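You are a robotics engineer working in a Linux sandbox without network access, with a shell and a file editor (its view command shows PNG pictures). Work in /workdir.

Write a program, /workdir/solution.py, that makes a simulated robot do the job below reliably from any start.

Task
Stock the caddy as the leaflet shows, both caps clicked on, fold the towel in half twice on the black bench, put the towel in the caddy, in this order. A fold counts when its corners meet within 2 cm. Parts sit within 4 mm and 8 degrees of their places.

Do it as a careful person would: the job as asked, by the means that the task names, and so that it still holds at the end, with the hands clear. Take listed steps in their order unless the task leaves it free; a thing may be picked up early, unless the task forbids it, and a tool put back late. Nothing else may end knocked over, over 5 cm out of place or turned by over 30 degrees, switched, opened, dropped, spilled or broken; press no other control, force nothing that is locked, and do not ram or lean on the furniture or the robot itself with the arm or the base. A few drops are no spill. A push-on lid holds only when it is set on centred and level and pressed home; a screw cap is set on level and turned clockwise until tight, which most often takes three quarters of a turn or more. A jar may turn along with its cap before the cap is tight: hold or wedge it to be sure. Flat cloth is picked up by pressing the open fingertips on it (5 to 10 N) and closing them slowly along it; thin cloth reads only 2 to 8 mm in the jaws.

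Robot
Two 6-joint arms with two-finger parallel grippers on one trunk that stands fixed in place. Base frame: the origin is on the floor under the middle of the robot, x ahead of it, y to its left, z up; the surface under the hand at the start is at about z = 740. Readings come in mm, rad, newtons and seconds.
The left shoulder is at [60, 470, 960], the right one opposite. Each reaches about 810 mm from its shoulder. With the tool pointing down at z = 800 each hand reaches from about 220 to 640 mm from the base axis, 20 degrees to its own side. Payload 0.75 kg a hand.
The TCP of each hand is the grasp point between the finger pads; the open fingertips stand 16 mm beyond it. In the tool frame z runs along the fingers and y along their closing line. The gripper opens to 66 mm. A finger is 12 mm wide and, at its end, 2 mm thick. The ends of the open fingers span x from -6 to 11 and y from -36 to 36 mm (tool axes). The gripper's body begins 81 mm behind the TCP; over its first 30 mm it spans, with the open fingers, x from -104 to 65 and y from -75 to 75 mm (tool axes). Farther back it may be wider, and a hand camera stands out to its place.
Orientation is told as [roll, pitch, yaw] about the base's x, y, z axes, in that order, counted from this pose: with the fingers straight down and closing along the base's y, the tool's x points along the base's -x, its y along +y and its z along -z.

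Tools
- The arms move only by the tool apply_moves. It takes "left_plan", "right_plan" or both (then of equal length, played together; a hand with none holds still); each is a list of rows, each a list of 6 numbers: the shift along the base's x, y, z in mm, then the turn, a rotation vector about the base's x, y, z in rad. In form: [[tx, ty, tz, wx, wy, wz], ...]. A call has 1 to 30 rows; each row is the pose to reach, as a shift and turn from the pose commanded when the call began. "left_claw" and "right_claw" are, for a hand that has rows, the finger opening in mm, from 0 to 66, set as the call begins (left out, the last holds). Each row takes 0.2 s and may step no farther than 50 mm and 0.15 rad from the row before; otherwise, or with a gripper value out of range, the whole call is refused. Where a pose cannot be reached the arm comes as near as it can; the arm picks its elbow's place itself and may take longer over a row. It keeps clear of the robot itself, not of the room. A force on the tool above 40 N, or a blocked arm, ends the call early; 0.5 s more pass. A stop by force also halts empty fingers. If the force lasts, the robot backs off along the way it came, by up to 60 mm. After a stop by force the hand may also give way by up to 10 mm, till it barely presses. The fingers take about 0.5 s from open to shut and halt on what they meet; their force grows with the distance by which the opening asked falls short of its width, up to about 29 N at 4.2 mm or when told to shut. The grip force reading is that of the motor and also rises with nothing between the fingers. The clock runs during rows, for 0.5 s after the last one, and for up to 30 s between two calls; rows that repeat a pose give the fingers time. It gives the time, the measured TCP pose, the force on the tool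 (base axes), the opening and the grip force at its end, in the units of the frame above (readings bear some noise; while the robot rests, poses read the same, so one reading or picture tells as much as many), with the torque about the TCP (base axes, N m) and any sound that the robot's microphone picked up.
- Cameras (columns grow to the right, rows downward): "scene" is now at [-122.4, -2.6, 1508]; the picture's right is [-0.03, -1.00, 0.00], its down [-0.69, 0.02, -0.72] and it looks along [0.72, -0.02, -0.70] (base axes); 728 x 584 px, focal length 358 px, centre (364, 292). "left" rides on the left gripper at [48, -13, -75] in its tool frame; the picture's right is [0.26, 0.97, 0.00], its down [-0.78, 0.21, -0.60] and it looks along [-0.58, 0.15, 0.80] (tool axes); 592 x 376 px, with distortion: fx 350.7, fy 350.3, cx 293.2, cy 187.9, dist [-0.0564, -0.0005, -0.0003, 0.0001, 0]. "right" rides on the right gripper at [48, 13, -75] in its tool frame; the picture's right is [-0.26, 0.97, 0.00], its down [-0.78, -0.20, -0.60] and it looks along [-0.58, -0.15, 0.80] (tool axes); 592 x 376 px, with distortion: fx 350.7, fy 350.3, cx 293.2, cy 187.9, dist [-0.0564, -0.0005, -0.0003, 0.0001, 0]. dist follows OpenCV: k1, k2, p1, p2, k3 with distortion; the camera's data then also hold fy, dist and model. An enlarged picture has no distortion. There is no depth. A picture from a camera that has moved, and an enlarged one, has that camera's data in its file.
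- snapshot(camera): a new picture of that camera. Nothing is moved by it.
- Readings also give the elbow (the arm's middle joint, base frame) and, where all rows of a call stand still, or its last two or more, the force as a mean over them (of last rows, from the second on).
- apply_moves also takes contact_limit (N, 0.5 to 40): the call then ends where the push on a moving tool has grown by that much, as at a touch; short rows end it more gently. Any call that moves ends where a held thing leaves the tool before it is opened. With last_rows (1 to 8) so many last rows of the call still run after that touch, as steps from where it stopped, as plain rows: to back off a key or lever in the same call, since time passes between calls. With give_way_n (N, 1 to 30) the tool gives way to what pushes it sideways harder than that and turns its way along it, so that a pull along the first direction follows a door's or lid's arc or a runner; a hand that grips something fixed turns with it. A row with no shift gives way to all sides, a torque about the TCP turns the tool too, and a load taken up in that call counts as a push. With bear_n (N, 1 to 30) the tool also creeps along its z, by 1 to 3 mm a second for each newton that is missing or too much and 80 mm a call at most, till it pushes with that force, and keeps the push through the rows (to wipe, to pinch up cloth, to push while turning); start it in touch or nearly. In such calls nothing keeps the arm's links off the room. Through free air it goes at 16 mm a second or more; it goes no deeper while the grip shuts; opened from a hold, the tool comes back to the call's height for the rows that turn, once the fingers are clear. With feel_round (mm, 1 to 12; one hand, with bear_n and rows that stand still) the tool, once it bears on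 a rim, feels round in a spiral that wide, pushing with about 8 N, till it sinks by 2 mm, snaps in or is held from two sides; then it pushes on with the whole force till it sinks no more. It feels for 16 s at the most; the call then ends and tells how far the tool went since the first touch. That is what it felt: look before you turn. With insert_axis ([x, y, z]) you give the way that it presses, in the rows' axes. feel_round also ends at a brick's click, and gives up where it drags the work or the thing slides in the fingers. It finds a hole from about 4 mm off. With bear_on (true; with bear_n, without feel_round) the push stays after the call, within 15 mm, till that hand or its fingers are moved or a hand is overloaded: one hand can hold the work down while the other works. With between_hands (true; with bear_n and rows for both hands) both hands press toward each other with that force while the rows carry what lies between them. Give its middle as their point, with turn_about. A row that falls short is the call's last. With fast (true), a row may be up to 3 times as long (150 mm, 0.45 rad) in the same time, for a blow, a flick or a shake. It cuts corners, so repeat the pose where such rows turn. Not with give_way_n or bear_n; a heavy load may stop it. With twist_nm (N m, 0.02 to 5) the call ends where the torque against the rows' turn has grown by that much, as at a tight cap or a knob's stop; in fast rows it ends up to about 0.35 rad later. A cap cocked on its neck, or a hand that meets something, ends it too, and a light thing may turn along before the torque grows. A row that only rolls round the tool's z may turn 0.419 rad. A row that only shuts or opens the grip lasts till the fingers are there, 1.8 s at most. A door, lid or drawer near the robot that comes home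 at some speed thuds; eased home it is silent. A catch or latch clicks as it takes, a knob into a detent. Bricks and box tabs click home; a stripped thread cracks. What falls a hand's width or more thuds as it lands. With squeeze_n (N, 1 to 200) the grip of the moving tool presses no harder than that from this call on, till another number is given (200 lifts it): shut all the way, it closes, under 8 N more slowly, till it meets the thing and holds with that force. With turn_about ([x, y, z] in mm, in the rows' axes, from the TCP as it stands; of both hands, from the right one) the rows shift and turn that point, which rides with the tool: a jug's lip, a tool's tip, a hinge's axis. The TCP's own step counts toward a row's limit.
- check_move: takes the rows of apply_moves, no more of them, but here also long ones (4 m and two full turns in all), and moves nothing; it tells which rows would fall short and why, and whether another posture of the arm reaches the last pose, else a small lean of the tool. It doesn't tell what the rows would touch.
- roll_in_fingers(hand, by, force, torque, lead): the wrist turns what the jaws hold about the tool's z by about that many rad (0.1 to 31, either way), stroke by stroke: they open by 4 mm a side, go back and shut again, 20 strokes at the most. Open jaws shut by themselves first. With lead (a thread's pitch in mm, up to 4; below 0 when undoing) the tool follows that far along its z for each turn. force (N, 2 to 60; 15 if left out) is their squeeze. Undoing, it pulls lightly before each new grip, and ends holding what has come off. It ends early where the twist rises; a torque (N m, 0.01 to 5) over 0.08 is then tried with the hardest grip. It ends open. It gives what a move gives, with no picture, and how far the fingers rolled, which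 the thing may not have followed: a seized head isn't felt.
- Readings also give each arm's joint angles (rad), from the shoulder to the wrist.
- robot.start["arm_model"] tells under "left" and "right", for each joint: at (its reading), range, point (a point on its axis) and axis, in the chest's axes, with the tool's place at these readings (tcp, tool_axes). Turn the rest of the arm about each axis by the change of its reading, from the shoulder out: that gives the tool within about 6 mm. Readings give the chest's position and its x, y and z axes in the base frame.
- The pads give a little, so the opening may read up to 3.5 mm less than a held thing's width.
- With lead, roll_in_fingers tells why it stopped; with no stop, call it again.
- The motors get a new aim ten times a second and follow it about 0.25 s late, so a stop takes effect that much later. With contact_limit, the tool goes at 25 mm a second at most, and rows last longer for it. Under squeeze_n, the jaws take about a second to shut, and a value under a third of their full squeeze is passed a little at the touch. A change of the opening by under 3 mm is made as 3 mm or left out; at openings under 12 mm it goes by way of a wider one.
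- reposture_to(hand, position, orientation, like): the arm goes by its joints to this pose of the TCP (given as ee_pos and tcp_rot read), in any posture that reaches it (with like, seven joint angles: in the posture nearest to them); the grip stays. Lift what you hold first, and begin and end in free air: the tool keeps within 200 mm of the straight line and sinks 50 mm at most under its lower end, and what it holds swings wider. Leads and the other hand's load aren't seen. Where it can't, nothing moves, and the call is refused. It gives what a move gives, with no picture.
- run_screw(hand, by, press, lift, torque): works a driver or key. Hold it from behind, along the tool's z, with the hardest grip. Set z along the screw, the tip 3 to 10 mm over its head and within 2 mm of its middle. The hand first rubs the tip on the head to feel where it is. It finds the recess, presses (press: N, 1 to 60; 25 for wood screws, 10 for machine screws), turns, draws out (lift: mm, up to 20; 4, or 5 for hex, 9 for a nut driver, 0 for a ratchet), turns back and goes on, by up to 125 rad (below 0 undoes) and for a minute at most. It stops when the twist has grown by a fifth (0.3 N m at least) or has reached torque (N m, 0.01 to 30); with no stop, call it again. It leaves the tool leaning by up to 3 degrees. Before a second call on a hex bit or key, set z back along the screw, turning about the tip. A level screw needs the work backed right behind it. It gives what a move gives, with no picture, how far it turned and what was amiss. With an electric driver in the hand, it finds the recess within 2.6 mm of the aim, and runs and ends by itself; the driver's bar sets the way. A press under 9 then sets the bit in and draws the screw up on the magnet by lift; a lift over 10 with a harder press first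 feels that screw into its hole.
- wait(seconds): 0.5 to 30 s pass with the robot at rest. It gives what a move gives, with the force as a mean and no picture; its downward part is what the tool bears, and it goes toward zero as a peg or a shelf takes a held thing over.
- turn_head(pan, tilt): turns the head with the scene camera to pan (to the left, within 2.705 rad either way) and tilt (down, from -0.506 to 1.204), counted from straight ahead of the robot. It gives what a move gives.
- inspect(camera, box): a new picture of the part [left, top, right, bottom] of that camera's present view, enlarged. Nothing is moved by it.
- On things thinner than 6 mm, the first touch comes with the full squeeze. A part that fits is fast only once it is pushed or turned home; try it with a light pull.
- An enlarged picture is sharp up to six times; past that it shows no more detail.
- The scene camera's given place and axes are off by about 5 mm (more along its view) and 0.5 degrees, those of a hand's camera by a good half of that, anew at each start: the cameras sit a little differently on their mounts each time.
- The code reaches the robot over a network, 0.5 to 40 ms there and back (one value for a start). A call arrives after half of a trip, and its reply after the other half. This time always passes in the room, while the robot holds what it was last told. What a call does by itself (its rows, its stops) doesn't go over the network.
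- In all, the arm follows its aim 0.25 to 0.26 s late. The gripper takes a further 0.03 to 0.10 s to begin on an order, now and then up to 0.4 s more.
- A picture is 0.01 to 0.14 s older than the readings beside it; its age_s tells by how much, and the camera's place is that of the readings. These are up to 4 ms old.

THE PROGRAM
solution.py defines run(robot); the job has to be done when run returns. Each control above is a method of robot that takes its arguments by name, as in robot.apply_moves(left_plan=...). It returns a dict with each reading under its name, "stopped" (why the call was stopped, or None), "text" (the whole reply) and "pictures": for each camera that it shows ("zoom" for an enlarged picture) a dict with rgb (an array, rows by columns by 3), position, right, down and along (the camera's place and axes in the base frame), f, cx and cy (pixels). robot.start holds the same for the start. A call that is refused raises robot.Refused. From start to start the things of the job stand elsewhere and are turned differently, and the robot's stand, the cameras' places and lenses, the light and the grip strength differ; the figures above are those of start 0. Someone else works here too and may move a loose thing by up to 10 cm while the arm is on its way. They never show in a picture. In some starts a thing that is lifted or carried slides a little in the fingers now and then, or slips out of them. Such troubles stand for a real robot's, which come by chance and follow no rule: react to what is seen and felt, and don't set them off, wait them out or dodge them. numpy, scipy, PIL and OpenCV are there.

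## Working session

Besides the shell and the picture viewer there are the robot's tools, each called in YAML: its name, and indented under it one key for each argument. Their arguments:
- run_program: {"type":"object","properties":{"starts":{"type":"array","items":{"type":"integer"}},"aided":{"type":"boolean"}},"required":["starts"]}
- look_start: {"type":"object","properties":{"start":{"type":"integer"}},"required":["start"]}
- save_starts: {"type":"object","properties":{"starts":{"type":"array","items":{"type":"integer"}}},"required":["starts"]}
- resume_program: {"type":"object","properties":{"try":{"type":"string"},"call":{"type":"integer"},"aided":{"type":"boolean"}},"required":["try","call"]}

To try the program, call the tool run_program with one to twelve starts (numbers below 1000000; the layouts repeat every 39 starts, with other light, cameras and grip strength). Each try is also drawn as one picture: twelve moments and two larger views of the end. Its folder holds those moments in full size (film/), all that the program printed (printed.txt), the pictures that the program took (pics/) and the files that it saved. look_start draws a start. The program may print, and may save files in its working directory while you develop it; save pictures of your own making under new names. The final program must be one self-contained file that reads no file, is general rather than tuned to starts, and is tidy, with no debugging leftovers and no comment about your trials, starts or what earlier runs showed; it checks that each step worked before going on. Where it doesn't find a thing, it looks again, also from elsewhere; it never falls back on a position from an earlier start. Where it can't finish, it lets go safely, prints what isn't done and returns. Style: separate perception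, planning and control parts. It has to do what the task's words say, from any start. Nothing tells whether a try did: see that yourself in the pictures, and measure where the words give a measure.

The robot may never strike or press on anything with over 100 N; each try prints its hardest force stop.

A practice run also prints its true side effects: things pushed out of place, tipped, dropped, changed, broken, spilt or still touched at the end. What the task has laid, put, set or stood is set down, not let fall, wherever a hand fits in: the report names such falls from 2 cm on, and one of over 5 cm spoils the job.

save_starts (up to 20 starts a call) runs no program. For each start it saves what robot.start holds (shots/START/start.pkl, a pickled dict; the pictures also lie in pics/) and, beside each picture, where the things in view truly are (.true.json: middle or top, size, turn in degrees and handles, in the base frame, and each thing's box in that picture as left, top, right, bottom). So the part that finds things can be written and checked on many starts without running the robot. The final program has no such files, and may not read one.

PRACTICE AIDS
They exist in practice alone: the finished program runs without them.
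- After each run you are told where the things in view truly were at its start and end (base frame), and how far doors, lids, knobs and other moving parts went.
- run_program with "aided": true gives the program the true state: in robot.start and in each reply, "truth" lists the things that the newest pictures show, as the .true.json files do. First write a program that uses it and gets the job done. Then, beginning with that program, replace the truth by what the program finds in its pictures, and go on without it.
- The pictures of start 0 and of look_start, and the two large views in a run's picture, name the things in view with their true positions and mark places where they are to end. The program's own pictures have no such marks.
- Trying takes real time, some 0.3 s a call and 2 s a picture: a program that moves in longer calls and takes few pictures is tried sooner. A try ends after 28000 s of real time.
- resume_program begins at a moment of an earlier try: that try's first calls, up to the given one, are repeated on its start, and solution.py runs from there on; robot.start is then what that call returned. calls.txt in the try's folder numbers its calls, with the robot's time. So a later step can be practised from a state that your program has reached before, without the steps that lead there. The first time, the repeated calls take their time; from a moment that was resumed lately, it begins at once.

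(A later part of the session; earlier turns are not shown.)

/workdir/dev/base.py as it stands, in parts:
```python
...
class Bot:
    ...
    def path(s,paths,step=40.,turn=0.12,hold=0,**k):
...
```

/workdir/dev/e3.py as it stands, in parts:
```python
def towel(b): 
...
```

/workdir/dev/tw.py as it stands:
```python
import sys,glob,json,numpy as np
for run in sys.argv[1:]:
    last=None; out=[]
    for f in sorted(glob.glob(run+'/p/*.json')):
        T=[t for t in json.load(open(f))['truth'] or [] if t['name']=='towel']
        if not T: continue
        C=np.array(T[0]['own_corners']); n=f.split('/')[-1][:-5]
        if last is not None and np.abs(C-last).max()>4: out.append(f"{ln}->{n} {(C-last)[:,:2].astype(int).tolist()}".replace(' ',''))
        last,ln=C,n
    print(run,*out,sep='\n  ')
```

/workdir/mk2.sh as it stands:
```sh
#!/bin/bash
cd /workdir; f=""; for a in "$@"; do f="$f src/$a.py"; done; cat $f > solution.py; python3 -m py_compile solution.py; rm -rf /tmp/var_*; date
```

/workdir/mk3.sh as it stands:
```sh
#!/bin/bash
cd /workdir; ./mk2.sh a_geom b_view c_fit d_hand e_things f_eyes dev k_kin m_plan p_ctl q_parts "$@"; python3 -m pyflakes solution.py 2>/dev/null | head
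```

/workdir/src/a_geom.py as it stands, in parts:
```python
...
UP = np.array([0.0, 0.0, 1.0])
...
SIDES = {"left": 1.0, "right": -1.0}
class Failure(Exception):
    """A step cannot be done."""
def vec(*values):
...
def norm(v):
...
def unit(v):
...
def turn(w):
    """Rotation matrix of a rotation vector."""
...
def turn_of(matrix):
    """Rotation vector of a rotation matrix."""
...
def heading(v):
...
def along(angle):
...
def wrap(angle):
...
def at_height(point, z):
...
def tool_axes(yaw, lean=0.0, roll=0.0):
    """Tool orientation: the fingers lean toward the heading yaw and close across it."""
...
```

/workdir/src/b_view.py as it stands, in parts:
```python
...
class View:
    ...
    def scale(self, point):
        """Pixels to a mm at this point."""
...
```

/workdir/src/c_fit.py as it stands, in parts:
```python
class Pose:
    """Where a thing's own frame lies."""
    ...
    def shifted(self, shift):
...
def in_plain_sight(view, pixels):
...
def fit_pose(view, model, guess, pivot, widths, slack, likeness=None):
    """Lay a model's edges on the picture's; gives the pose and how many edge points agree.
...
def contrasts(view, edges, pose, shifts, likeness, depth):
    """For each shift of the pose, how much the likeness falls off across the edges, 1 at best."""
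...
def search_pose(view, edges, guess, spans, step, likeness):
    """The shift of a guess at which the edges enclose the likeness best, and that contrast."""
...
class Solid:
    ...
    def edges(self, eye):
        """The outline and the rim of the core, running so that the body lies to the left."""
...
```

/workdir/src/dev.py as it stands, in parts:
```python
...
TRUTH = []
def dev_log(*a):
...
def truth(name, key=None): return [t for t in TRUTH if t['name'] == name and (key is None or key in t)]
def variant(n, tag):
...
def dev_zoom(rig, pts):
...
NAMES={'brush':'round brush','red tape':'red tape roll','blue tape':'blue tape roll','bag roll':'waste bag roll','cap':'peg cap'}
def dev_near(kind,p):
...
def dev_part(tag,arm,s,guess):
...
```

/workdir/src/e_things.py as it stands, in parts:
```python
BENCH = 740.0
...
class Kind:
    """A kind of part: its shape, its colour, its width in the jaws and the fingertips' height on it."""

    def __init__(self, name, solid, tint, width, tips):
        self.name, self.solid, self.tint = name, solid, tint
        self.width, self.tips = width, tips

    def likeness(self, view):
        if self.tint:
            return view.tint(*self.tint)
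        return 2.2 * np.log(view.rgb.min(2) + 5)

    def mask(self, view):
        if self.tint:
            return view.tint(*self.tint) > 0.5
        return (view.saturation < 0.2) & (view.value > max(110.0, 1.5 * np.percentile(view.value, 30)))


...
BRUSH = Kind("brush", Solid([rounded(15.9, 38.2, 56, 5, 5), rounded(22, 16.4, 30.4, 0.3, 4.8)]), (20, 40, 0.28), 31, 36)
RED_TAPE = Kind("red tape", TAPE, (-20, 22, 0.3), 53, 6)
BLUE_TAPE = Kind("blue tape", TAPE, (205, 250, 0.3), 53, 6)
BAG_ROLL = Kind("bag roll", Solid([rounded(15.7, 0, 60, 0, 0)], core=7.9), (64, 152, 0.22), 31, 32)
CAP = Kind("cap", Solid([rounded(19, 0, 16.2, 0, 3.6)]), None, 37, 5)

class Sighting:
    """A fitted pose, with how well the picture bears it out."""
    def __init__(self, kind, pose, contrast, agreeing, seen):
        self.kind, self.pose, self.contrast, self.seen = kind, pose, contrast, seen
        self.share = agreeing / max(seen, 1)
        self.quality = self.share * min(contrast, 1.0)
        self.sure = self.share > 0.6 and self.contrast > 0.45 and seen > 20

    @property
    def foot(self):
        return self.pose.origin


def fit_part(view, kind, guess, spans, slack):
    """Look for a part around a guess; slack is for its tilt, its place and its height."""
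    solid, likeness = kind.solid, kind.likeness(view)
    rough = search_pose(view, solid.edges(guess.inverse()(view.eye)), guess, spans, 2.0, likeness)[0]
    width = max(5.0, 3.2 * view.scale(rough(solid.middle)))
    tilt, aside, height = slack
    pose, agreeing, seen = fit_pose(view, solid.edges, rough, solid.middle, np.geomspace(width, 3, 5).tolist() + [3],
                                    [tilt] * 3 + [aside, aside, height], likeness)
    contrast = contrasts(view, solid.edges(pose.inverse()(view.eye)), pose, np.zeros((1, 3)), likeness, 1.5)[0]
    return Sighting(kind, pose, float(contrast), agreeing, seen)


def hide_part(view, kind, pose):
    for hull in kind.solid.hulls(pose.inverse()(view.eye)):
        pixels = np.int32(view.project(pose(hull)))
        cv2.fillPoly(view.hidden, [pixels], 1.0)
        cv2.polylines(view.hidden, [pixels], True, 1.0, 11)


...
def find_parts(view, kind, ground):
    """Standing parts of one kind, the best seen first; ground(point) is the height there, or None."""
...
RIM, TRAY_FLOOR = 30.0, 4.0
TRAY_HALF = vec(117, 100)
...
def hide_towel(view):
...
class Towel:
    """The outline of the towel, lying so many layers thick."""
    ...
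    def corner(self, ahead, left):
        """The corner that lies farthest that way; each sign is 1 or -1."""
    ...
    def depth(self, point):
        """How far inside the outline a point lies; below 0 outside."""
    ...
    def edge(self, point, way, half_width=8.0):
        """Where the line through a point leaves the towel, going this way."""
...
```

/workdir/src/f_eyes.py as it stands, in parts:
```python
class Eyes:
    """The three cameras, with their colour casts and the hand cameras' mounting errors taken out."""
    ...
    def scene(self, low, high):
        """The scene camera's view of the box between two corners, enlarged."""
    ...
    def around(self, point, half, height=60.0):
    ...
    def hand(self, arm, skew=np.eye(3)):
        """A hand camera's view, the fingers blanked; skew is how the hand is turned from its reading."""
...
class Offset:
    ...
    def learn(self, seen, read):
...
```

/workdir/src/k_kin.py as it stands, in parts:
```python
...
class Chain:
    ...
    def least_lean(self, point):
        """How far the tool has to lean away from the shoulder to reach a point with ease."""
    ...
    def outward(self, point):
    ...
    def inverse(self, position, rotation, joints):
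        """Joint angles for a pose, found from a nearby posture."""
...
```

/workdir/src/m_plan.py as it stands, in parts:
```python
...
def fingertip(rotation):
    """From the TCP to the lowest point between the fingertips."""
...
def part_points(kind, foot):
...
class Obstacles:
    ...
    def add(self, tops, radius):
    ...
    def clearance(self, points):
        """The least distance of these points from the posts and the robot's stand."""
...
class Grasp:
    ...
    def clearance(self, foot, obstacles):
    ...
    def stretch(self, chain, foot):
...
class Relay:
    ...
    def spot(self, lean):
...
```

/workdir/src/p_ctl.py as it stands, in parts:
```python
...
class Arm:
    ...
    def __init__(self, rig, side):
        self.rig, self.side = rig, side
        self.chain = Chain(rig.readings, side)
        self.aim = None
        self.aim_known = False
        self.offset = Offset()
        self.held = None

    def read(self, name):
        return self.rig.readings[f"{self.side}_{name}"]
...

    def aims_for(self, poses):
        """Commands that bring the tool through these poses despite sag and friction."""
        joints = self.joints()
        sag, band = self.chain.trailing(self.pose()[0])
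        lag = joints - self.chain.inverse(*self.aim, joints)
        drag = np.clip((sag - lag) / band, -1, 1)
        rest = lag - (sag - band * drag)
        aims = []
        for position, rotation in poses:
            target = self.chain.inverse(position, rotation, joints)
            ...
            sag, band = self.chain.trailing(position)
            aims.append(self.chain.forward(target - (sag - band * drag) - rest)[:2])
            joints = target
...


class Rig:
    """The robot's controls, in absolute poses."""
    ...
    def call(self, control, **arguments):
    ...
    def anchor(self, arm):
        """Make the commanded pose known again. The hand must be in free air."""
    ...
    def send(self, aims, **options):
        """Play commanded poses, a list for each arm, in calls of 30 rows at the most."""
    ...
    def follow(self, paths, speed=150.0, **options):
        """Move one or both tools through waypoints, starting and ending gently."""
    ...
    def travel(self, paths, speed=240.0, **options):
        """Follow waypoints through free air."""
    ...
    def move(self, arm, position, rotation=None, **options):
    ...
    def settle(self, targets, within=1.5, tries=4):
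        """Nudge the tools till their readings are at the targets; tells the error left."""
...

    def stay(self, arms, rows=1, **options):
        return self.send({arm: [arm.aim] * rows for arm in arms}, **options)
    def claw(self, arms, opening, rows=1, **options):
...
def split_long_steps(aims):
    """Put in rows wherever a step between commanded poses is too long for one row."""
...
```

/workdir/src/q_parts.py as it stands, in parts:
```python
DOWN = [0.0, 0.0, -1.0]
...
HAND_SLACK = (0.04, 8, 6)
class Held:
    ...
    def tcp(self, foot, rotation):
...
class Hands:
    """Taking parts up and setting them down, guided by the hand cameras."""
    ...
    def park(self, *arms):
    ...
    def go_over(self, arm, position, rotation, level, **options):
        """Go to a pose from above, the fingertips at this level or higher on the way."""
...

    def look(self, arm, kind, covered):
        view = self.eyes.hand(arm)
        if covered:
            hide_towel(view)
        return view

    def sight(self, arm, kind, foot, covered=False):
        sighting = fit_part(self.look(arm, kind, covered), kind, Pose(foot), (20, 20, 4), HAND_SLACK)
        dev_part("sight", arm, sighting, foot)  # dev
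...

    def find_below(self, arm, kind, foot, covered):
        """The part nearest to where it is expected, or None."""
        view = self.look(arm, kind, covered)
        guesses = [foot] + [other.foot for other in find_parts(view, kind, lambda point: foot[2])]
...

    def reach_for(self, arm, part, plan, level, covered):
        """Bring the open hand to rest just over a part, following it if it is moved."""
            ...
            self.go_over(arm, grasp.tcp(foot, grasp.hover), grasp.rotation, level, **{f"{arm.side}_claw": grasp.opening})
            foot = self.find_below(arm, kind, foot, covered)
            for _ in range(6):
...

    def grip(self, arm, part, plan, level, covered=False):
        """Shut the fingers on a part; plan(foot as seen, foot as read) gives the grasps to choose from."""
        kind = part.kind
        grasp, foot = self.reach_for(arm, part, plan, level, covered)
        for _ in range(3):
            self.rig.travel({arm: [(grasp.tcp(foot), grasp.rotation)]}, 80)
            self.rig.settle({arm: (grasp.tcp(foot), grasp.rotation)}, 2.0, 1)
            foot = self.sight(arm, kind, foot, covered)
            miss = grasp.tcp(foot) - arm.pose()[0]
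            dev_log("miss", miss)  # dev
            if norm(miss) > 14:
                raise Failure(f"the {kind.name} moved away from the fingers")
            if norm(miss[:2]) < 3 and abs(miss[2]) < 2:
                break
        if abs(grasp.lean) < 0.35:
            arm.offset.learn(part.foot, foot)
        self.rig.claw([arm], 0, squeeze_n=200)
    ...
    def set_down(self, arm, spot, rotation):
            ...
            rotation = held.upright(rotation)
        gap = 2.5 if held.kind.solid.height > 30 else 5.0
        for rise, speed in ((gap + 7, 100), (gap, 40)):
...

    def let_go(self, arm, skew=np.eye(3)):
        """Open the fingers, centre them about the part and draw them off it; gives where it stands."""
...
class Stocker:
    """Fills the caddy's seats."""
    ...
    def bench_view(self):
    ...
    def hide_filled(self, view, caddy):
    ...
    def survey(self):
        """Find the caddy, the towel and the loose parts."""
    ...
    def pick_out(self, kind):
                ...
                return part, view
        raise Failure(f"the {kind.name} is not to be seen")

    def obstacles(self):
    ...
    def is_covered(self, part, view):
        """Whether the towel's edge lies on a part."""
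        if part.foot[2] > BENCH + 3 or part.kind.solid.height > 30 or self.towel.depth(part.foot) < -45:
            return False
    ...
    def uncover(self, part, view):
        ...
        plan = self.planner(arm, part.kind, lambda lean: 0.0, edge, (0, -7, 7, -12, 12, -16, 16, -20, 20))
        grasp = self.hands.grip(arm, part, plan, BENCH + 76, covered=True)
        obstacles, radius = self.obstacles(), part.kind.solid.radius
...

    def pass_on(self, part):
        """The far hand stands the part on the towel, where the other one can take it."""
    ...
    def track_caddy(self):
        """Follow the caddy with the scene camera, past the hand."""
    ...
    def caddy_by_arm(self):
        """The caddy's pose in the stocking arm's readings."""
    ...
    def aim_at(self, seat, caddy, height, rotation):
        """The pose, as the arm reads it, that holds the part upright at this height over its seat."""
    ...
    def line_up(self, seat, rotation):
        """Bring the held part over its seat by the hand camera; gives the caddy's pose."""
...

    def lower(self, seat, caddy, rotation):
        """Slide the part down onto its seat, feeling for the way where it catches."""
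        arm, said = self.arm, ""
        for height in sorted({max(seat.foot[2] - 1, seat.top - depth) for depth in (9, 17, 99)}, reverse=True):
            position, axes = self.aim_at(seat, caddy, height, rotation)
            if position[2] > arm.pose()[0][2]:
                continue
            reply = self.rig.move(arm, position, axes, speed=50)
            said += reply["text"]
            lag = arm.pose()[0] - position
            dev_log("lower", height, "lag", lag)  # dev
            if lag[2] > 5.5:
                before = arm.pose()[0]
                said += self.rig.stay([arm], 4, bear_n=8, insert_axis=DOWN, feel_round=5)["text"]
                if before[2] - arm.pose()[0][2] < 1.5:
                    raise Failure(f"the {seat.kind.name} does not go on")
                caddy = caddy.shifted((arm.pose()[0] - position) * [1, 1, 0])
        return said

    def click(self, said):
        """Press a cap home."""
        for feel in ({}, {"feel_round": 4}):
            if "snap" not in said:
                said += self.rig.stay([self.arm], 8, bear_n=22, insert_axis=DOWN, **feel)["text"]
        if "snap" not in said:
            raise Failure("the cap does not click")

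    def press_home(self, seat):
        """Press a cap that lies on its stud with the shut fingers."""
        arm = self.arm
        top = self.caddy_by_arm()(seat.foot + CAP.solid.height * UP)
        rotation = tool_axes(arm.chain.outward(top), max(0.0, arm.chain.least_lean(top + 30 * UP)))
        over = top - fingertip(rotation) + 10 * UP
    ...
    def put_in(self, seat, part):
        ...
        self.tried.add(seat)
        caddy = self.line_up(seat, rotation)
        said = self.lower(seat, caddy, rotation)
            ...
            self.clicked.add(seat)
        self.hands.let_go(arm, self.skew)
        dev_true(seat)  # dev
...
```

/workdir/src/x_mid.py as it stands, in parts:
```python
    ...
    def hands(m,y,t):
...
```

```bash
cd /workdir; cat > dev/ed.py <<'E'
class Ed:
    def __init__(s,name): s.f=f'/workdir/src/{name}.py'; s.t=open(s.f).read()
    def rep(s,a,b):
        assert s.t.count(a)==1,(s.t.count(a),a)
        s.t=s.t.replace(a,b); return s
    def between(s,a,b,new):
        i=s.t.index(a); j=s.t.index(b,i+1) if b else len(s.t); s.t=s.t[:i]+new+s.t[j:]; return s
    def __enter__(s): return s
    def __exit__(s,t,*a):
        if t is None: open(s.f,'w').write(s.t)
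E
cat > tmp/e1.py <<'E'
import sys; sys.path.insert(0,'dev')
from ed import Ed
with Ed('e_things') as e:
    e.rep('''        self.sure = self.share > 0.6 and self.contrast > 0.45 and seen > 20
''','''        self.sure = seen > 20 and (self.share > 0.6 and contrast > 0.45 or self.share > 0.72 and contrast > 0.15)
''')
    e.between('    solid, likeness = kind.solid, kind.likeness(view)','def hide_part','''    solid, likeness, (tilt, aside, height) = kind.solid, kind.likeness(view), slack
    found = []
    for rough in (guess, search_pose(view, solid.edges(guess.inverse()(view.eye)), guess, spans, 2.0, likeness)[0]):
        widths = np.geomspace(max(5.0, 3.2 * view.scale(rough(solid.middle))), 3, 5).tolist() + [3]
        pose, agreeing, seen = fit_pose(view, solid.edges, rough, solid.middle, widths,
                                        [tilt] * 3 + [aside, aside, height], likeness)
        contrast = contrasts(view, solid.edges(pose.inverse()(view.eye)), pose, np.zeros((1, 3)), likeness, 1.5)[0]
        found.append(Sighting(kind, pose, float(contrast), agreeing, seen))
    return max(found, key=lambda sighting: (sighting.sure, sighting.share + 0.15 * sighting.contrast))


''')
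with Ed('p_ctl') as e:
    e.rep('''    def aims_for(self, poses):
        """Commands that bring the tool through these poses despite sag and friction."""''','''    def aims_for(self, poses, push=1.0):
        """Commands that bring the tool through these poses despite sag and, by the share push, friction."""''')
    e.rep('(sag - band * drag) - rest)[:2])','(sag - push * band * drag) - rest)[:2])')
    e.rep('''    def stay(self, arms''','''    def relax(self, arm):
        """Take the push off the joints, so that the tool creeps no farther."""
        self.send(split_long_steps({arm: arm.aims_for([arm.pose()], push=0.0)}))

    def stay(self, arms''')
    e.rep('''        self.held = None
''','''        self.held = None
        self.sinking = []
''')
with Ed('q_parts') as e:
    e.rep('''            self.rig.settle({arm: (grasp.tcp(foot), grasp.rotation)}, 2.0, 1)
''','''            self.rig.settle({arm: (grasp.tcp(foot), grasp.rotation)}, 2.0, 1)
            self.rig.relax(arm)
''')
    e.rep('''        if abs(grasp.lean) < 0.35:
            arm.offset.learn(part.foot, foot)''','''        if abs(grasp.lean) < 0.35 and part.by_scene:
            arm.offset.learn(part.foot, foot)''')
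    e.between('        gap = 2.5 if held','    def let_go','''        level = spot[2] + held.bias + np.median([1.0] + arm.sinking)
        for rise, speed in ((held.kind.gap + 7, 100), (held.kind.gap, 40)):
            self.rig.travel({arm: [(held.tcp(at_height(spot, level + rise), rotation), rotation)]}, speed)
        self.rig.relax(arm)
        dev_log("drop from", dev_near(held.kind, spot), arm.sinking)  # dev
        stood = self.let_go(arm)
        if stood is not None:
            arm.sinking.append(stood[2] - spot[2] - held.bias)
        return stood

''')
    e.rep('''    def look(self, arm, kind, covered):
        view = self.eyes.hand(arm)
        if covered:
            hide_towel(view)
        return view

    def sight(self, arm, kind, foot, covered=False):
        sighting = fit_part(self.look(arm, kind, covered), kind, Pose(foot), (20, 20, 4), HAND_SLACK)''','''    def look(self, arm, bare):
        """The hand camera's view; for a part on the bare bench, without the towel, which may hide some of it."""
        view = self.eyes.hand(arm)
        if bare:
            hide_towel(view)
        return view

    def sight(self, arm, kind, foot, bare):
        sighting = fit_part(self.look(arm, bare), kind, Pose(foot), (20, 20, 4), HAND_SLACK)''')
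    e.rep('''    def find_below(self, arm, kind, foot, covered):
        """The part nearest to where it is expected, or None."""
        view = self.look(arm, kind, covered)''','''    def find_below(self, arm, kind, foot, bare):
        """The foot of the part nearest to where it is expected."""
        view = self.look(arm, bare)''')
    e.rep('def reach_for(self, arm, part, plan, level, covered):','def reach_for(self, arm, part, plan, level):')
    e.t=e.t.replace('self.find_below(arm, kind, foot, covered)','self.find_below(arm, kind, foot, part.on_bench)')
    e.rep('def grip(self, arm, part, plan, level, covered=False):','def grip(self, arm, part, plan, level):')
    e.rep('self.reach_for(arm, part, plan, level, covered)','self.reach_for(arm, part, plan, level)')
    e.rep('self.sight(arm, kind, foot, covered)','self.sight(arm, kind, foot, part.on_bench)')
    e.between('        grasp = self.hands.grip(arm, part, plan, BENCH + 76, covered=True)','    def pass_on','''        obstacles, solid = self.obstacles(), part.kind.solid
        ways = [along(angle) for angle in np.radians(np.arange(0, 360, 15))]
        way = max(ways, key=lambda way: min(-self.towel.depth(part.foot + 55 * way) - solid.radius,
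                                            obstacles.clearance(part_points(part.kind, part.foot + 55 * way))))
        free = min(ways, key=lambda way: edge.depth(part.foot + solid.radius * way))
        grasp, foot = self.hands.reach_for(arm, part, plan, BENCH + 76)
        over = foot + (7 if solid.core else 10) * free + (solid.height + 10) * UP - fingertip(grasp.rotation)
        down = over - (20 if solid.core else 14) * UP
        self.rig.travel({arm: [(over + 8 * UP, grasp.rotation)]}, 60, **{f"{arm.side}_claw": 0.0})
        self.rig.settle({arm: (over, grasp.rotation)})
        self.rig.travel({arm: [(down, grasp.rotation), (down + (55 + solid.core / 2) * way, grasp.rotation)]}, 40)
        self.hands.park(arm)

''')
    e.between('    def lower(self, seat, caddy, rotation):','    def press_home','''    def lower(self, seat, caddy, rotation):
        """Slide the part down onto its seat, feeling for the way where it catches; tells whether it got there."""
        arm = self.arm
        for height in sorted({max(seat.foot[2] - 1, seat.top - depth) for depth in (9, 17, 99)}, reverse=True):
            position, axes = self.aim_at(seat, caddy, height, rotation)
            if position[2] > arm.pose()[0][2]:
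                continue
            self.rig.move(arm, position, axes, speed=50)
            lag = arm.pose()[0] - position
            dev_log("lower", height, "lag", lag)  # dev
            if lag[2] > 5.5:
                before = arm.pose()[0]
                self.rig.stay([arm], 4, bear_n=8, insert_axis=DOWN, feel_round=5)
                if before[2] - arm.pose()[0][2] < 1.5:
                    return False
                caddy = caddy.shifted((arm.pose()[0] - position) * [1, 1, 0])
        return True

    def click_on(self, seat, caddy, rotation):
        """Set a cap on its stud and press it home; tells whether it clicked."""
        said = self.rig.move(self.arm, *self.aim_at(seat, caddy, seat.top, rotation), speed=40)["text"]
        for force, width in ((16, 5), (24, 4)):
            if "snap" not in said:
                height = self.arm.pose()[0][2]
                said = self.rig.stay([self.arm], 4, bear_n=force, insert_axis=DOWN, feel_round=width)["text"]
                if self.arm.pose()[0][2] > height - 2:
                    break
        if "snap" in said:
            self.clicked.add(seat)
        return seat in self.clicked

''')
    e.between('        caddy = self.line_up(seat, rotation)','        self.hands.let_go(arm, self.skew)','''        for _ in range(3):
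            if (self.click_on if seat.kind is CAP else self.lower)(seat, self.line_up(seat, rotation), rotation):
                break
            position, axes = arm.pose()
            self.rig.travel({arm: [(at_height(position, self.aim_at(seat, self.caddy_by_arm(), seat.top + 16, rotation)[0][2]), axes)]}, 60)
            self.rig.anchor(arm)
            self.track_caddy()
        else:
            raise Failure(f"the {seat.kind.name} does not go on")
''')
    e.rep('''        raise Failure(f"the {kind.name} is not to be seen")
''','''        part = self.search(kind)
        return part, self.eyes.around(part.foot, 85)

    def search(self, kind):
        """Look over the bench for a part with the hand cameras."""
        for arm in (self.helper, self.arm):
            for x, y in ((270, 420), (290, 190), (470, 420), (450, 170), (600, 330)):
                position = vec(x, y * SIDES[arm.side], BENCH + 230)
                rotation = tool_axes(arm.chain.outward(position), max(0.0, arm.chain.least_lean(position)))
                self.hands.go_over(arm, position, rotation, BENCH + 200, **{f"{arm.side}_claw": 66.0})
                view = self.eyes.hand(arm)
                self.hide_filled(view, self.caddy_by_arm())
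                for part in find_parts(view, kind, self.ground):
                    dev_part("search", arm, part, part.foot)  # dev
                    if part.quality > 0.5:
                        self.hands.park(arm)
                        part.pose, part.by_scene = part.pose.shifted(part.foot - arm.offset(part.foot)), False
                        return part
            self.hands.park(arm)
        raise Failure(f"the {kind.name} is not to be seen")
''')
with Ed('e_things') as e:
    e.rep('''    """A kind of part: its shape, its colour, its width in the jaws and the fingertips' height on it."""

    def __init__(self, name, solid, tint, width, tips):
        self.name, self.solid, self.tint = name, solid, tint
        self.width, self.tips = width, tips
''','''    """A kind of part: its shape and colour, its width in the jaws, the fingertips' height on it,
    and the gap to leave under it when it is let go."""

    def __init__(self, name, solid, tint, width, tips, gap):
        self.name, self.solid, self.tint = name, solid, tint
        self.width, self.tips, self.gap = width, tips, gap
''')
    e.rep('31, 36)','31, 36, 2.5)').rep('(-20, 22, 0.3), 53, 6)','(-20, 22, 0.3), 53, 6, 3.5)').rep('(205, 250, 0.3), 53, 6)','(205, 250, 0.3), 53, 6, 3.5)').rep('31, 32)','31, 32, 2.5)').rep('None, 37, 5)','None, 37, 5.5, 6)')
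    e.rep('''        self.share = agreeing''','''        self.by_scene = True
        self.share = agreeing''')
    e.rep('''        return self.pose.origin

''','''        return self.pose.origin

    @property
    def on_bench(self):
        return self.foot[2] < BENCH + 3

''')
E
python3 tmp/e1.py; sed -i 's/part.foot\[2\] > BENCH + 3 or/not part.on_bench or/' src/q_parts.py; ./mk3.sh x_p
```

```text
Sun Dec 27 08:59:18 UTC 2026
```

```bash
cd /workdir
cat > tmp/e2.py <<'E'
import sys; sys.path.insert(0,'dev')
from ed import Ed
with Ed('e_things') as e:
    e.rep('''        self.polygon = np.float32''','''        self.sighted = in_plain_sight(view, pixels)
        self.polygon = np.float32''')
    e.between('    def edge(self, point, way',None,'''    def edge(self, point, way, half_width=10.0, span=40.0):
        """Where the line that runs this way through a point near the edge crosses it."""
        offsets = self.outline - point
        near = self.sighted & (np.abs(offsets @ np.cross(UP, way)) < half_width) & (np.abs(offsets @ way) < span)
        if near.sum() < 4:
            raise Failure("the towel's edge is not where it should be")
        return at_height(point + np.median(offsets[near] @ way) * way, self.top)


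''')
with Ed('k_kin') as e:
    e.rep('''    def outward(self, point):''','''    def leaning(self, tips, yaw, tilt=np.eye(3)):
        """Tool axes at this yaw and tilt that lean no more than it takes to get the fingertips to a point."""
        choices = [tilt @ tool_axes(yaw, lean) for lean in np.arange(0, 1.0, 0.02)]
        return min(choices, key=lambda axes: max(0.955, self.stretch(tips - fingertip(axes), axes)))

    def outward(self, point):''')
E
python3 tmp/e2.py
cat > src/r_cloth.py <<'E'
TOWEL_LENGTH, TOWEL_WIDTH = 402.0, 297.0


class Pinch:
    """A way to take up cloth: the opening, the push, the fingers' tilt toward the cloth, how far in from
    the edge the inner finger stands, how far the hand goes inward as it shuts, and the least it then holds."""

    def __init__(self, opening, force, tilt, reach, sweep, least):
        self.opening, self.force, self.tilt = opening, force, tilt
        self.reach, self.sweep, self.least = reach, sweep, least


RIDGE_PINCH = Pinch(54, 9, 0.0, 0, 0, 1.5)
END_PINCH = Pinch(60, 12, 0.105, 46, 0, 5.5)
STACK_PINCH = Pinch(66, 12, 0.26, 54, 22, 9.0)
P = dict(inset=45, twist=0, back=20, arc=60, edge="short", at=55, release=14, tilt=0, drag=140)  # dev


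class Folder:
    """Folds the towel and lays it in the tray."""

    def __init__(self, rig, eyes, hands, stocker):
        self.rig, self.eyes, self.hands, self.stocker = rig, eyes, hands, stocker

    def see(self, layers, base=BENCH):
        """The towel, as the scene camera sees it from close."""
        outline = Towel(self.stocker.bench_view(), layers, base).outline
        self.view = self.eyes.scene(outline.min(0) - [45, 45, 30], outline.max(0) + [45, 45, 30])
        towel = Towel(self.view, layers, base)
        dev_towel(towel)  # dev
        return towel

    def guide(self, paths, speed, **options):
        """Lead the fingertips through waypoints."""
        self.rig.travel({arm: [(tips - fingertip(axes), axes) for tips, axes in path] for arm, path in paths.items()},
                        speed, **options)

    def hover(self, spots, opening):
        """Bring the open fingertips to rest just over spots on the towel."""
        targets = {arm: (tips + 13 * UP - fingertip(axes), axes) for arm, (tips, axes) in spots.items()}
        self.rig.travel({arm: [(position + 60 * UP, axes), (position, axes)] for arm, (position, axes) in targets.items()},
                        **{f"{arm.side}_claw": float(opening) for arm in spots})
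        self.rig.settle(targets, 2.0, 2)

    def edge_by_hand(self, arm, edge, outward, layers):
        """A point of the towel's edge that the arm expects here, as its camera finds it."""
        found = Towel(self.eyes.hand(arm), layers).edge(edge, outward, span=24)
        dev_log("edge", arm.side, found, "d", (found - edge) @ outward)  # dev
        return found

    def pinch(self, spots, way, inward=np.zeros(3)):
        """Press the fingertips on the spots below them and shut them slowly."""
        rig, arms = self.rig, list(spots)
        pressing = {"bear_n": way.force, "insert_axis": DOWN}
        rig.settle({arm: (tips + 10 * UP - fingertip(axes), axes) for arm, (tips, axes) in spots.items()}, 1.5, 3)
        self.guide({arm: [spot] for arm, spot in spots.items()}, 60)
        rig.stay(arms, 5, **pressing)
        dev_log("pressed", *[arm.pose()[0] + fingertip(axes) - tips for arm, (tips, axes) in spots.items()])  # dev
        rig.send({arm: [(arm.aim[0] + inward * way.sweep * row / 8, arm.aim[1]) for row in range(1, 9)] for arm in arms},
                 squeeze_n=6, **pressing, **{f"{arm.side}_claw": 0.0 for arm in arms})
        rig.claw(arms, 0, 2, squeeze_n=200, **pressing)
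        grips = {arm: arm.pose()[0] + fingertip(axes) for arm, (_, axes) in spots.items()}
        self.guide({arm: [(grips[arm] + 25 * UP + 8 * inward, axes)] for arm, (_, axes) in spots.items()}, 60)
        dev_log("RES op", *[arm.opening for arm in arms])  # dev
        if min(arm.opening for arm in arms) < way.least:
            self.guide({arm: [(grips[arm] + 8 * UP, axes)] for arm, (_, axes) in spots.items()}, 60)
            raise Failure("the fingers did not catch the towel")
        for arm in arms:
            rig.anchor(arm)

    def take_edge(self, arm, edge, outward, layers, way):
        """Pinch up all layers at a point of the edge, one finger on the bench; gives that point as the arm reads it."""
        yaw = heading(outward) + np.pi / 2
        yaw += np.pi * (np.cos(yaw - arm.chain.outward(edge)) < 0)
        tilt = turn(way.tilt * np.cross(UP, outward))

        def spot(edge):
            tips = at_height(edge - outward * (way.reach - way.opening / 2 * np.cos(way.tilt)),
                             BENCH + max(way.opening / 2 * np.sin(way.tilt), 4.5 * layers))
            return tips, arm.chain.leaning(tips, yaw, tilt)

        self.hover({arm: spot(edge)}, way.opening)
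        edge = self.edge_by_hand(arm, edge, outward, layers)
        self.pinch({arm: spot(edge)}, way, -outward)
        return edge

    def release(self, arms, opening, outward, sweep, rise=0.0):
        """Open the fingers and stroke the pinched cloth flat with the inner one as they leave."""
        self.rig.claw(arms, opening, 2)
        steps = [rise * UP] * (rise > 0) + [sweep * outward + rise * UP, sweep * outward + 60 * UP]
        self.rig.travel({arm: [(arm.pose()[0] + step, arm.pose()[1]) for step in steps] for arm in arms}, 110)
        self.hands.park(*arms)

    def fold_lengthwise(self, towel):
        """Lift the towel by its middle line with both hands, and lay it down doubled."""
        arms = list(self.rig.arms.values())
        front = min(towel.corner(-1, 1)[0], towel.corner(-1, -1)[0], self.stocker.caddy(-TRAY_HALF[0] * along(0))[0] - 8)
        crest = vec(max(370.0, front + 20), 125, BENCH + 12)
        edges, spots, paths = {}, {}, {}
        for arm in arms:
            side = SIDES[arm.side]
            edges[arm] = arm.offset(towel.edge((towel.corner(1, side) + towel.corner(-1, side)) / 2, side * towel.left))
            tips = at_height(edges[arm] - 16 * side * towel.left, towel.top + 1)
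            spots[arm] = tips, arm.chain.leaning(tips, heading(-side * towel.left))
        self.hover(spots, RIDGE_PINCH.opening)
        for arm, (tips, axes) in spots.items():
            found = self.edge_by_hand(arm, edges[arm], SIDES[arm.side] * towel.left, 1)
            spots[arm] = tips + (found - edges[arm]) * [1, 1, 0], axes
        self.pinch(spots, RIDGE_PINCH)
        for arm, (tips, axes) in spots.items():
            side = SIDES[arm.side]
            end = at_height(arm.offset(crest + [0, side * (TOWEL_LENGTH / 2 - 17), 0]), crest[2])
            paths[arm] = [(at_height(tips, 900), arm.chain.leaning(at_height(tips, 900), heading(-side * towel.left)))]
            for share in np.linspace(0, 1, 12):
                tips = end + [155 * (1 - share), 0, 145 * (1 - share) ** 1.25]
                paths[arm].append((tips, arm.chain.leaning(tips, -side * np.pi / 2, turn([0, -0.44 - 0.26 * share, 0]))))
        self.guide({arm: path[:2] for arm, path in paths.items()}, 120)
        self.guide({arm: path[2:] for arm, path in paths.items()}, 80)
        self.release(arms, 24, -along(0), 22)

    def fold_across(self, strip):
        """Carry the strip's left end over onto its right end."""
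        arm, way = self.rig.left, END_PINCH
        left = unit(strip.corner(1, 1) - strip.corner(1, -1))
        ahead = np.cross(left, UP)
        moving, lying = (strip.edge(strip.corner(1, side) - P["inset"] * ahead, side * left) for side in (1, -1))
        yaw = heading(ahead) + np.radians(P["twist"])
        tips = at_height(arm.offset(lying) + 20 * left, strip.top)
        landing = arm.chain.leaning(at_height(tips + 45 * left, BENCH + 30), yaw)
        self.hover({arm: (tips, arm.chain.leaning(tips, heading(ahead)))}, way.opening)
        goal = self.edge_by_hand(arm, arm.offset(lying), -left, 2)
        self.guide({arm: [(tips + 70 * UP, arm.chain.leaning(tips + 70 * UP, heading(ahead)))]}, 200)
        self.take_edge(arm, arm.offset(moving), left, 2, way)
        now = self.see(2)
        moved = now.edge(lying, -left) - lying
        dev_log("RES mv", moved @ left)  # dev
        position, axes = arm.pose()
        start, end = position + fingertip(axes), at_height(goal + moved + (way.reach + P["back"]) * left, BENCH + 30)
        swing = turn_of(landing @ axes.T)
        self.guide({arm: [(at_height(start + share * (end - start),
                                     np.interp(share, [0, 0.15, 0.5, 0.88, 1], [start[2], 750 + P["arc"], 750 + P["arc"], end[2] + 4, end[2]])),
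                           turn(share * swing) @ axes) for share in np.linspace(0.05, 1, 20)]}, 100)
        dev_log("RES land", arm.pose()[0] + fingertip(landing) - end)  # dev
        self.release([arm], 44, -left, 30)

    def stow(self, stack):
        """Take the folded towel by one edge, hang it over the tray and lay it down."""
        arm, way, tray = self.stocker.arm, STACK_PINCH, self.stocker.caddy_by_arm()
        left, ahead = stack.left, stack.ahead
        outward, start, run, depth = {"short": (-left, stack.corner(1, -1), -ahead, 200),
                                      "long": (ahead, stack.corner(1, -1), left, 150),
                                      "crease": (-ahead, stack.corner(-1, -1), left, 150)}[P["edge"]]
        edge = stack.edge(start + P["at"] * run, outward)
        self.take_edge(arm, arm.offset(edge), outward, 4, way)
        position, axes = arm.pose()
        tips = position + fingertip(axes)
        swing = turn(wrap(heading(-tray.axes[:, 0]) - heading(-left)) * UP)
        grip = stack.middle + run * ((edge - stack.middle) @ run) + outward * (depth / 2 - way.reach + P.get("more", 0))
        end = at_height(tray.origin + swing @ (grip - stack.middle), BENCH + TRAY_FLOOR + P["release"])
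        drawn = swing @ outward
        yaw = heading(drawn) + np.pi / 2
        yaw += np.pi * (np.cos(yaw - heading(swing @ -axes[:, 0])) < 0)
        laying = turn(np.radians(P["tilt"]) * np.cross(UP, drawn)) @ tool_axes(yaw)
        hang = depth - way.reach + 20
        path = [(end - drawn * (hang - 25) * (1 - share) + (hang - P["release"] + 14) * (1 - share) ** 1.25 * UP, laying)
                for share in np.linspace(0, 1, 12)]
        lifted = [tips - outward * 0.25 * hang + 0.55 * hang * UP, tips - outward * 0.3 * hang + (hang + 30) * UP]
        self.guide({arm: [(at, arm.chain.leaning(at, heading(-axes[:, 0]))) for at in lifted] + [(at_height(path[0][0], BENCH + hang + 70), laying)]}, 110)
        dev_hang(self.rig, arm, tray.origin)  # dev
        self.guide({arm: path}, 80)
        self.release([arm], 48, drawn, 40, max(0, 30 - P["release"]))
E
cat >> src/dev.py <<'E'
def dev_corners():
    t=truth('towel'); return np.array(t[0]['own_corners']) if t else None
def dev_spread(C): return round(max(norm((a-b)[:2]) for a in C for b in C))
def dev_towel(t):
    dev_log('towel',t.middle,t.length,t.width,round(t.area/402/297,2),'corners',*[t.corner(a,b)[:2] for a,b in((-1,1),(-1,-1),(1,-1),(1,1))],'true',dev_corners())
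def dev_hang(rig,arm,c):
    dev_zoom(rig,[c+[-120,170,0],c+[-120,-170,0],c+[200,170,300],c+[200,-170,300]])
    C=dev_corners()
    if C is not None: dev_log('hang',arm.opening,(C-arm.pose()[0]).round())
E
cat > src/x_k.py <<'E'
def clear2(rig):
    L=rig.left; k=0
    rig.call('snapshot',camera='scene')
    for t in sorted([t for t in TRUTH if 'size' in t and 'centre' in t and t['name'] in NAMES.values()],key=lambda t:-t['size'][2]):
        c=np.array(t['centre'])
        if 300<c[0]<570 and c[1]<385:
            r=tool_axes(0); g=at_height(c,740+max(22,t['size'][2]-15)); h=vec(400+70*k,495,g[2]+1); k+=1
            rig.follow({L:[(g+90*UP,r),(g,r)]},left_claw=66,speed=240); rig.claw([L],0,2)
            rig.follow({L:[(g+75*UP,r),(h+75*UP,r),(h,r)]},speed=240); rig.claw([L],66,1); rig.move(L,h+80*UP,speed=240)
    return k
def setup(robot):
    rig=Rig(robot); eyes=Eyes(rig); hands=Hands(rig,eyes); st=Stocker(rig,eyes,hands); fo=Folder(rig,eyes,hands,st)
    for a in rig.arms.values(): rig.anchor(a)
    if clear2(rig): clear2(rig)
    st.survey(); t=fo.see(1); C=dev_corners(); d=at_height(C.mean(0)-np.mean([t.corner(a,b) for a in(1,-1) for b in(1,-1)],0),0)
    for a in rig.arms.values(): a.offset.learn(t.middle,t.middle+d)
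    T=truth('caddy','top')
    if T: st.arm.offset.learn(st.caddy.origin,at_height(T[0]['top'],740))
    return rig,st,fo,t
def report(tag):
    H=dev_corners(); dev_log('RES',tag,dev_spread(H),(H-H[1])[[0,2,3]].round())
def run(robot):
  try:
    v=variant(len(VARS),'k'); dev_log('VARIANT',v); P.update(VARS[v]); dev_log('RES',*VARS[v].values())
    for k,x in VARS[v].items():
        if '.' in k: setattr(globals()[k.split('.')[0]+'_PINCH'],k.split('.')[1],x)
    END_PINCH.least=STACK_PINCH.least=1.5
    rig,st,fo,t=setup(robot)
    fo.fold_lengthwise(t); t=fo.see(2); D=dev_corners(); dev_log('RES F1',(D[3]-D[0])[:2],(D[2]-D[1])[:2])
    fo.fold_across(t); t=fo.see(4); report('F2'); dev_log('PIC2',rig.calls)
    fo.stow(t); fo.see(4,744); report('T'); dev_log('PIC3',rig.calls)
  except Exception:
    import traceback; dev_log('RES ERR',traceback.format_exc()[-300:])
E
cat > src/x_v.py <<'E'
F=[dict(inset=45,twist=0),dict(inset=45,twist=12),dict(inset=60,twist=6),dict(inset=72,twist=0)]
S=[dict(edge='short',at=35,release=14),dict(edge='short',at=45,release=35),dict(edge='short',at=35,release=50),
   dict(edge='crease',at=100,release=14),dict(edge='crease',at=75,release=14),dict(edge='crease',at=55,release=14),
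   dict(edge='crease',at=90,release=26),dict(edge='crease',at=90,release=20,tilt=15),
   dict(edge='long',at=100,release=14),dict(edge='long',at=70,release=14),dict(edge='long',at=90,release=30),dict(edge='long',at=50,release=25)]
VARS=[{**F[i%4],**s} for i,s in enumerate(S)]
E
./mk3.sh r_cloth x_v x_k
```

```text
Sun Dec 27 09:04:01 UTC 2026
```

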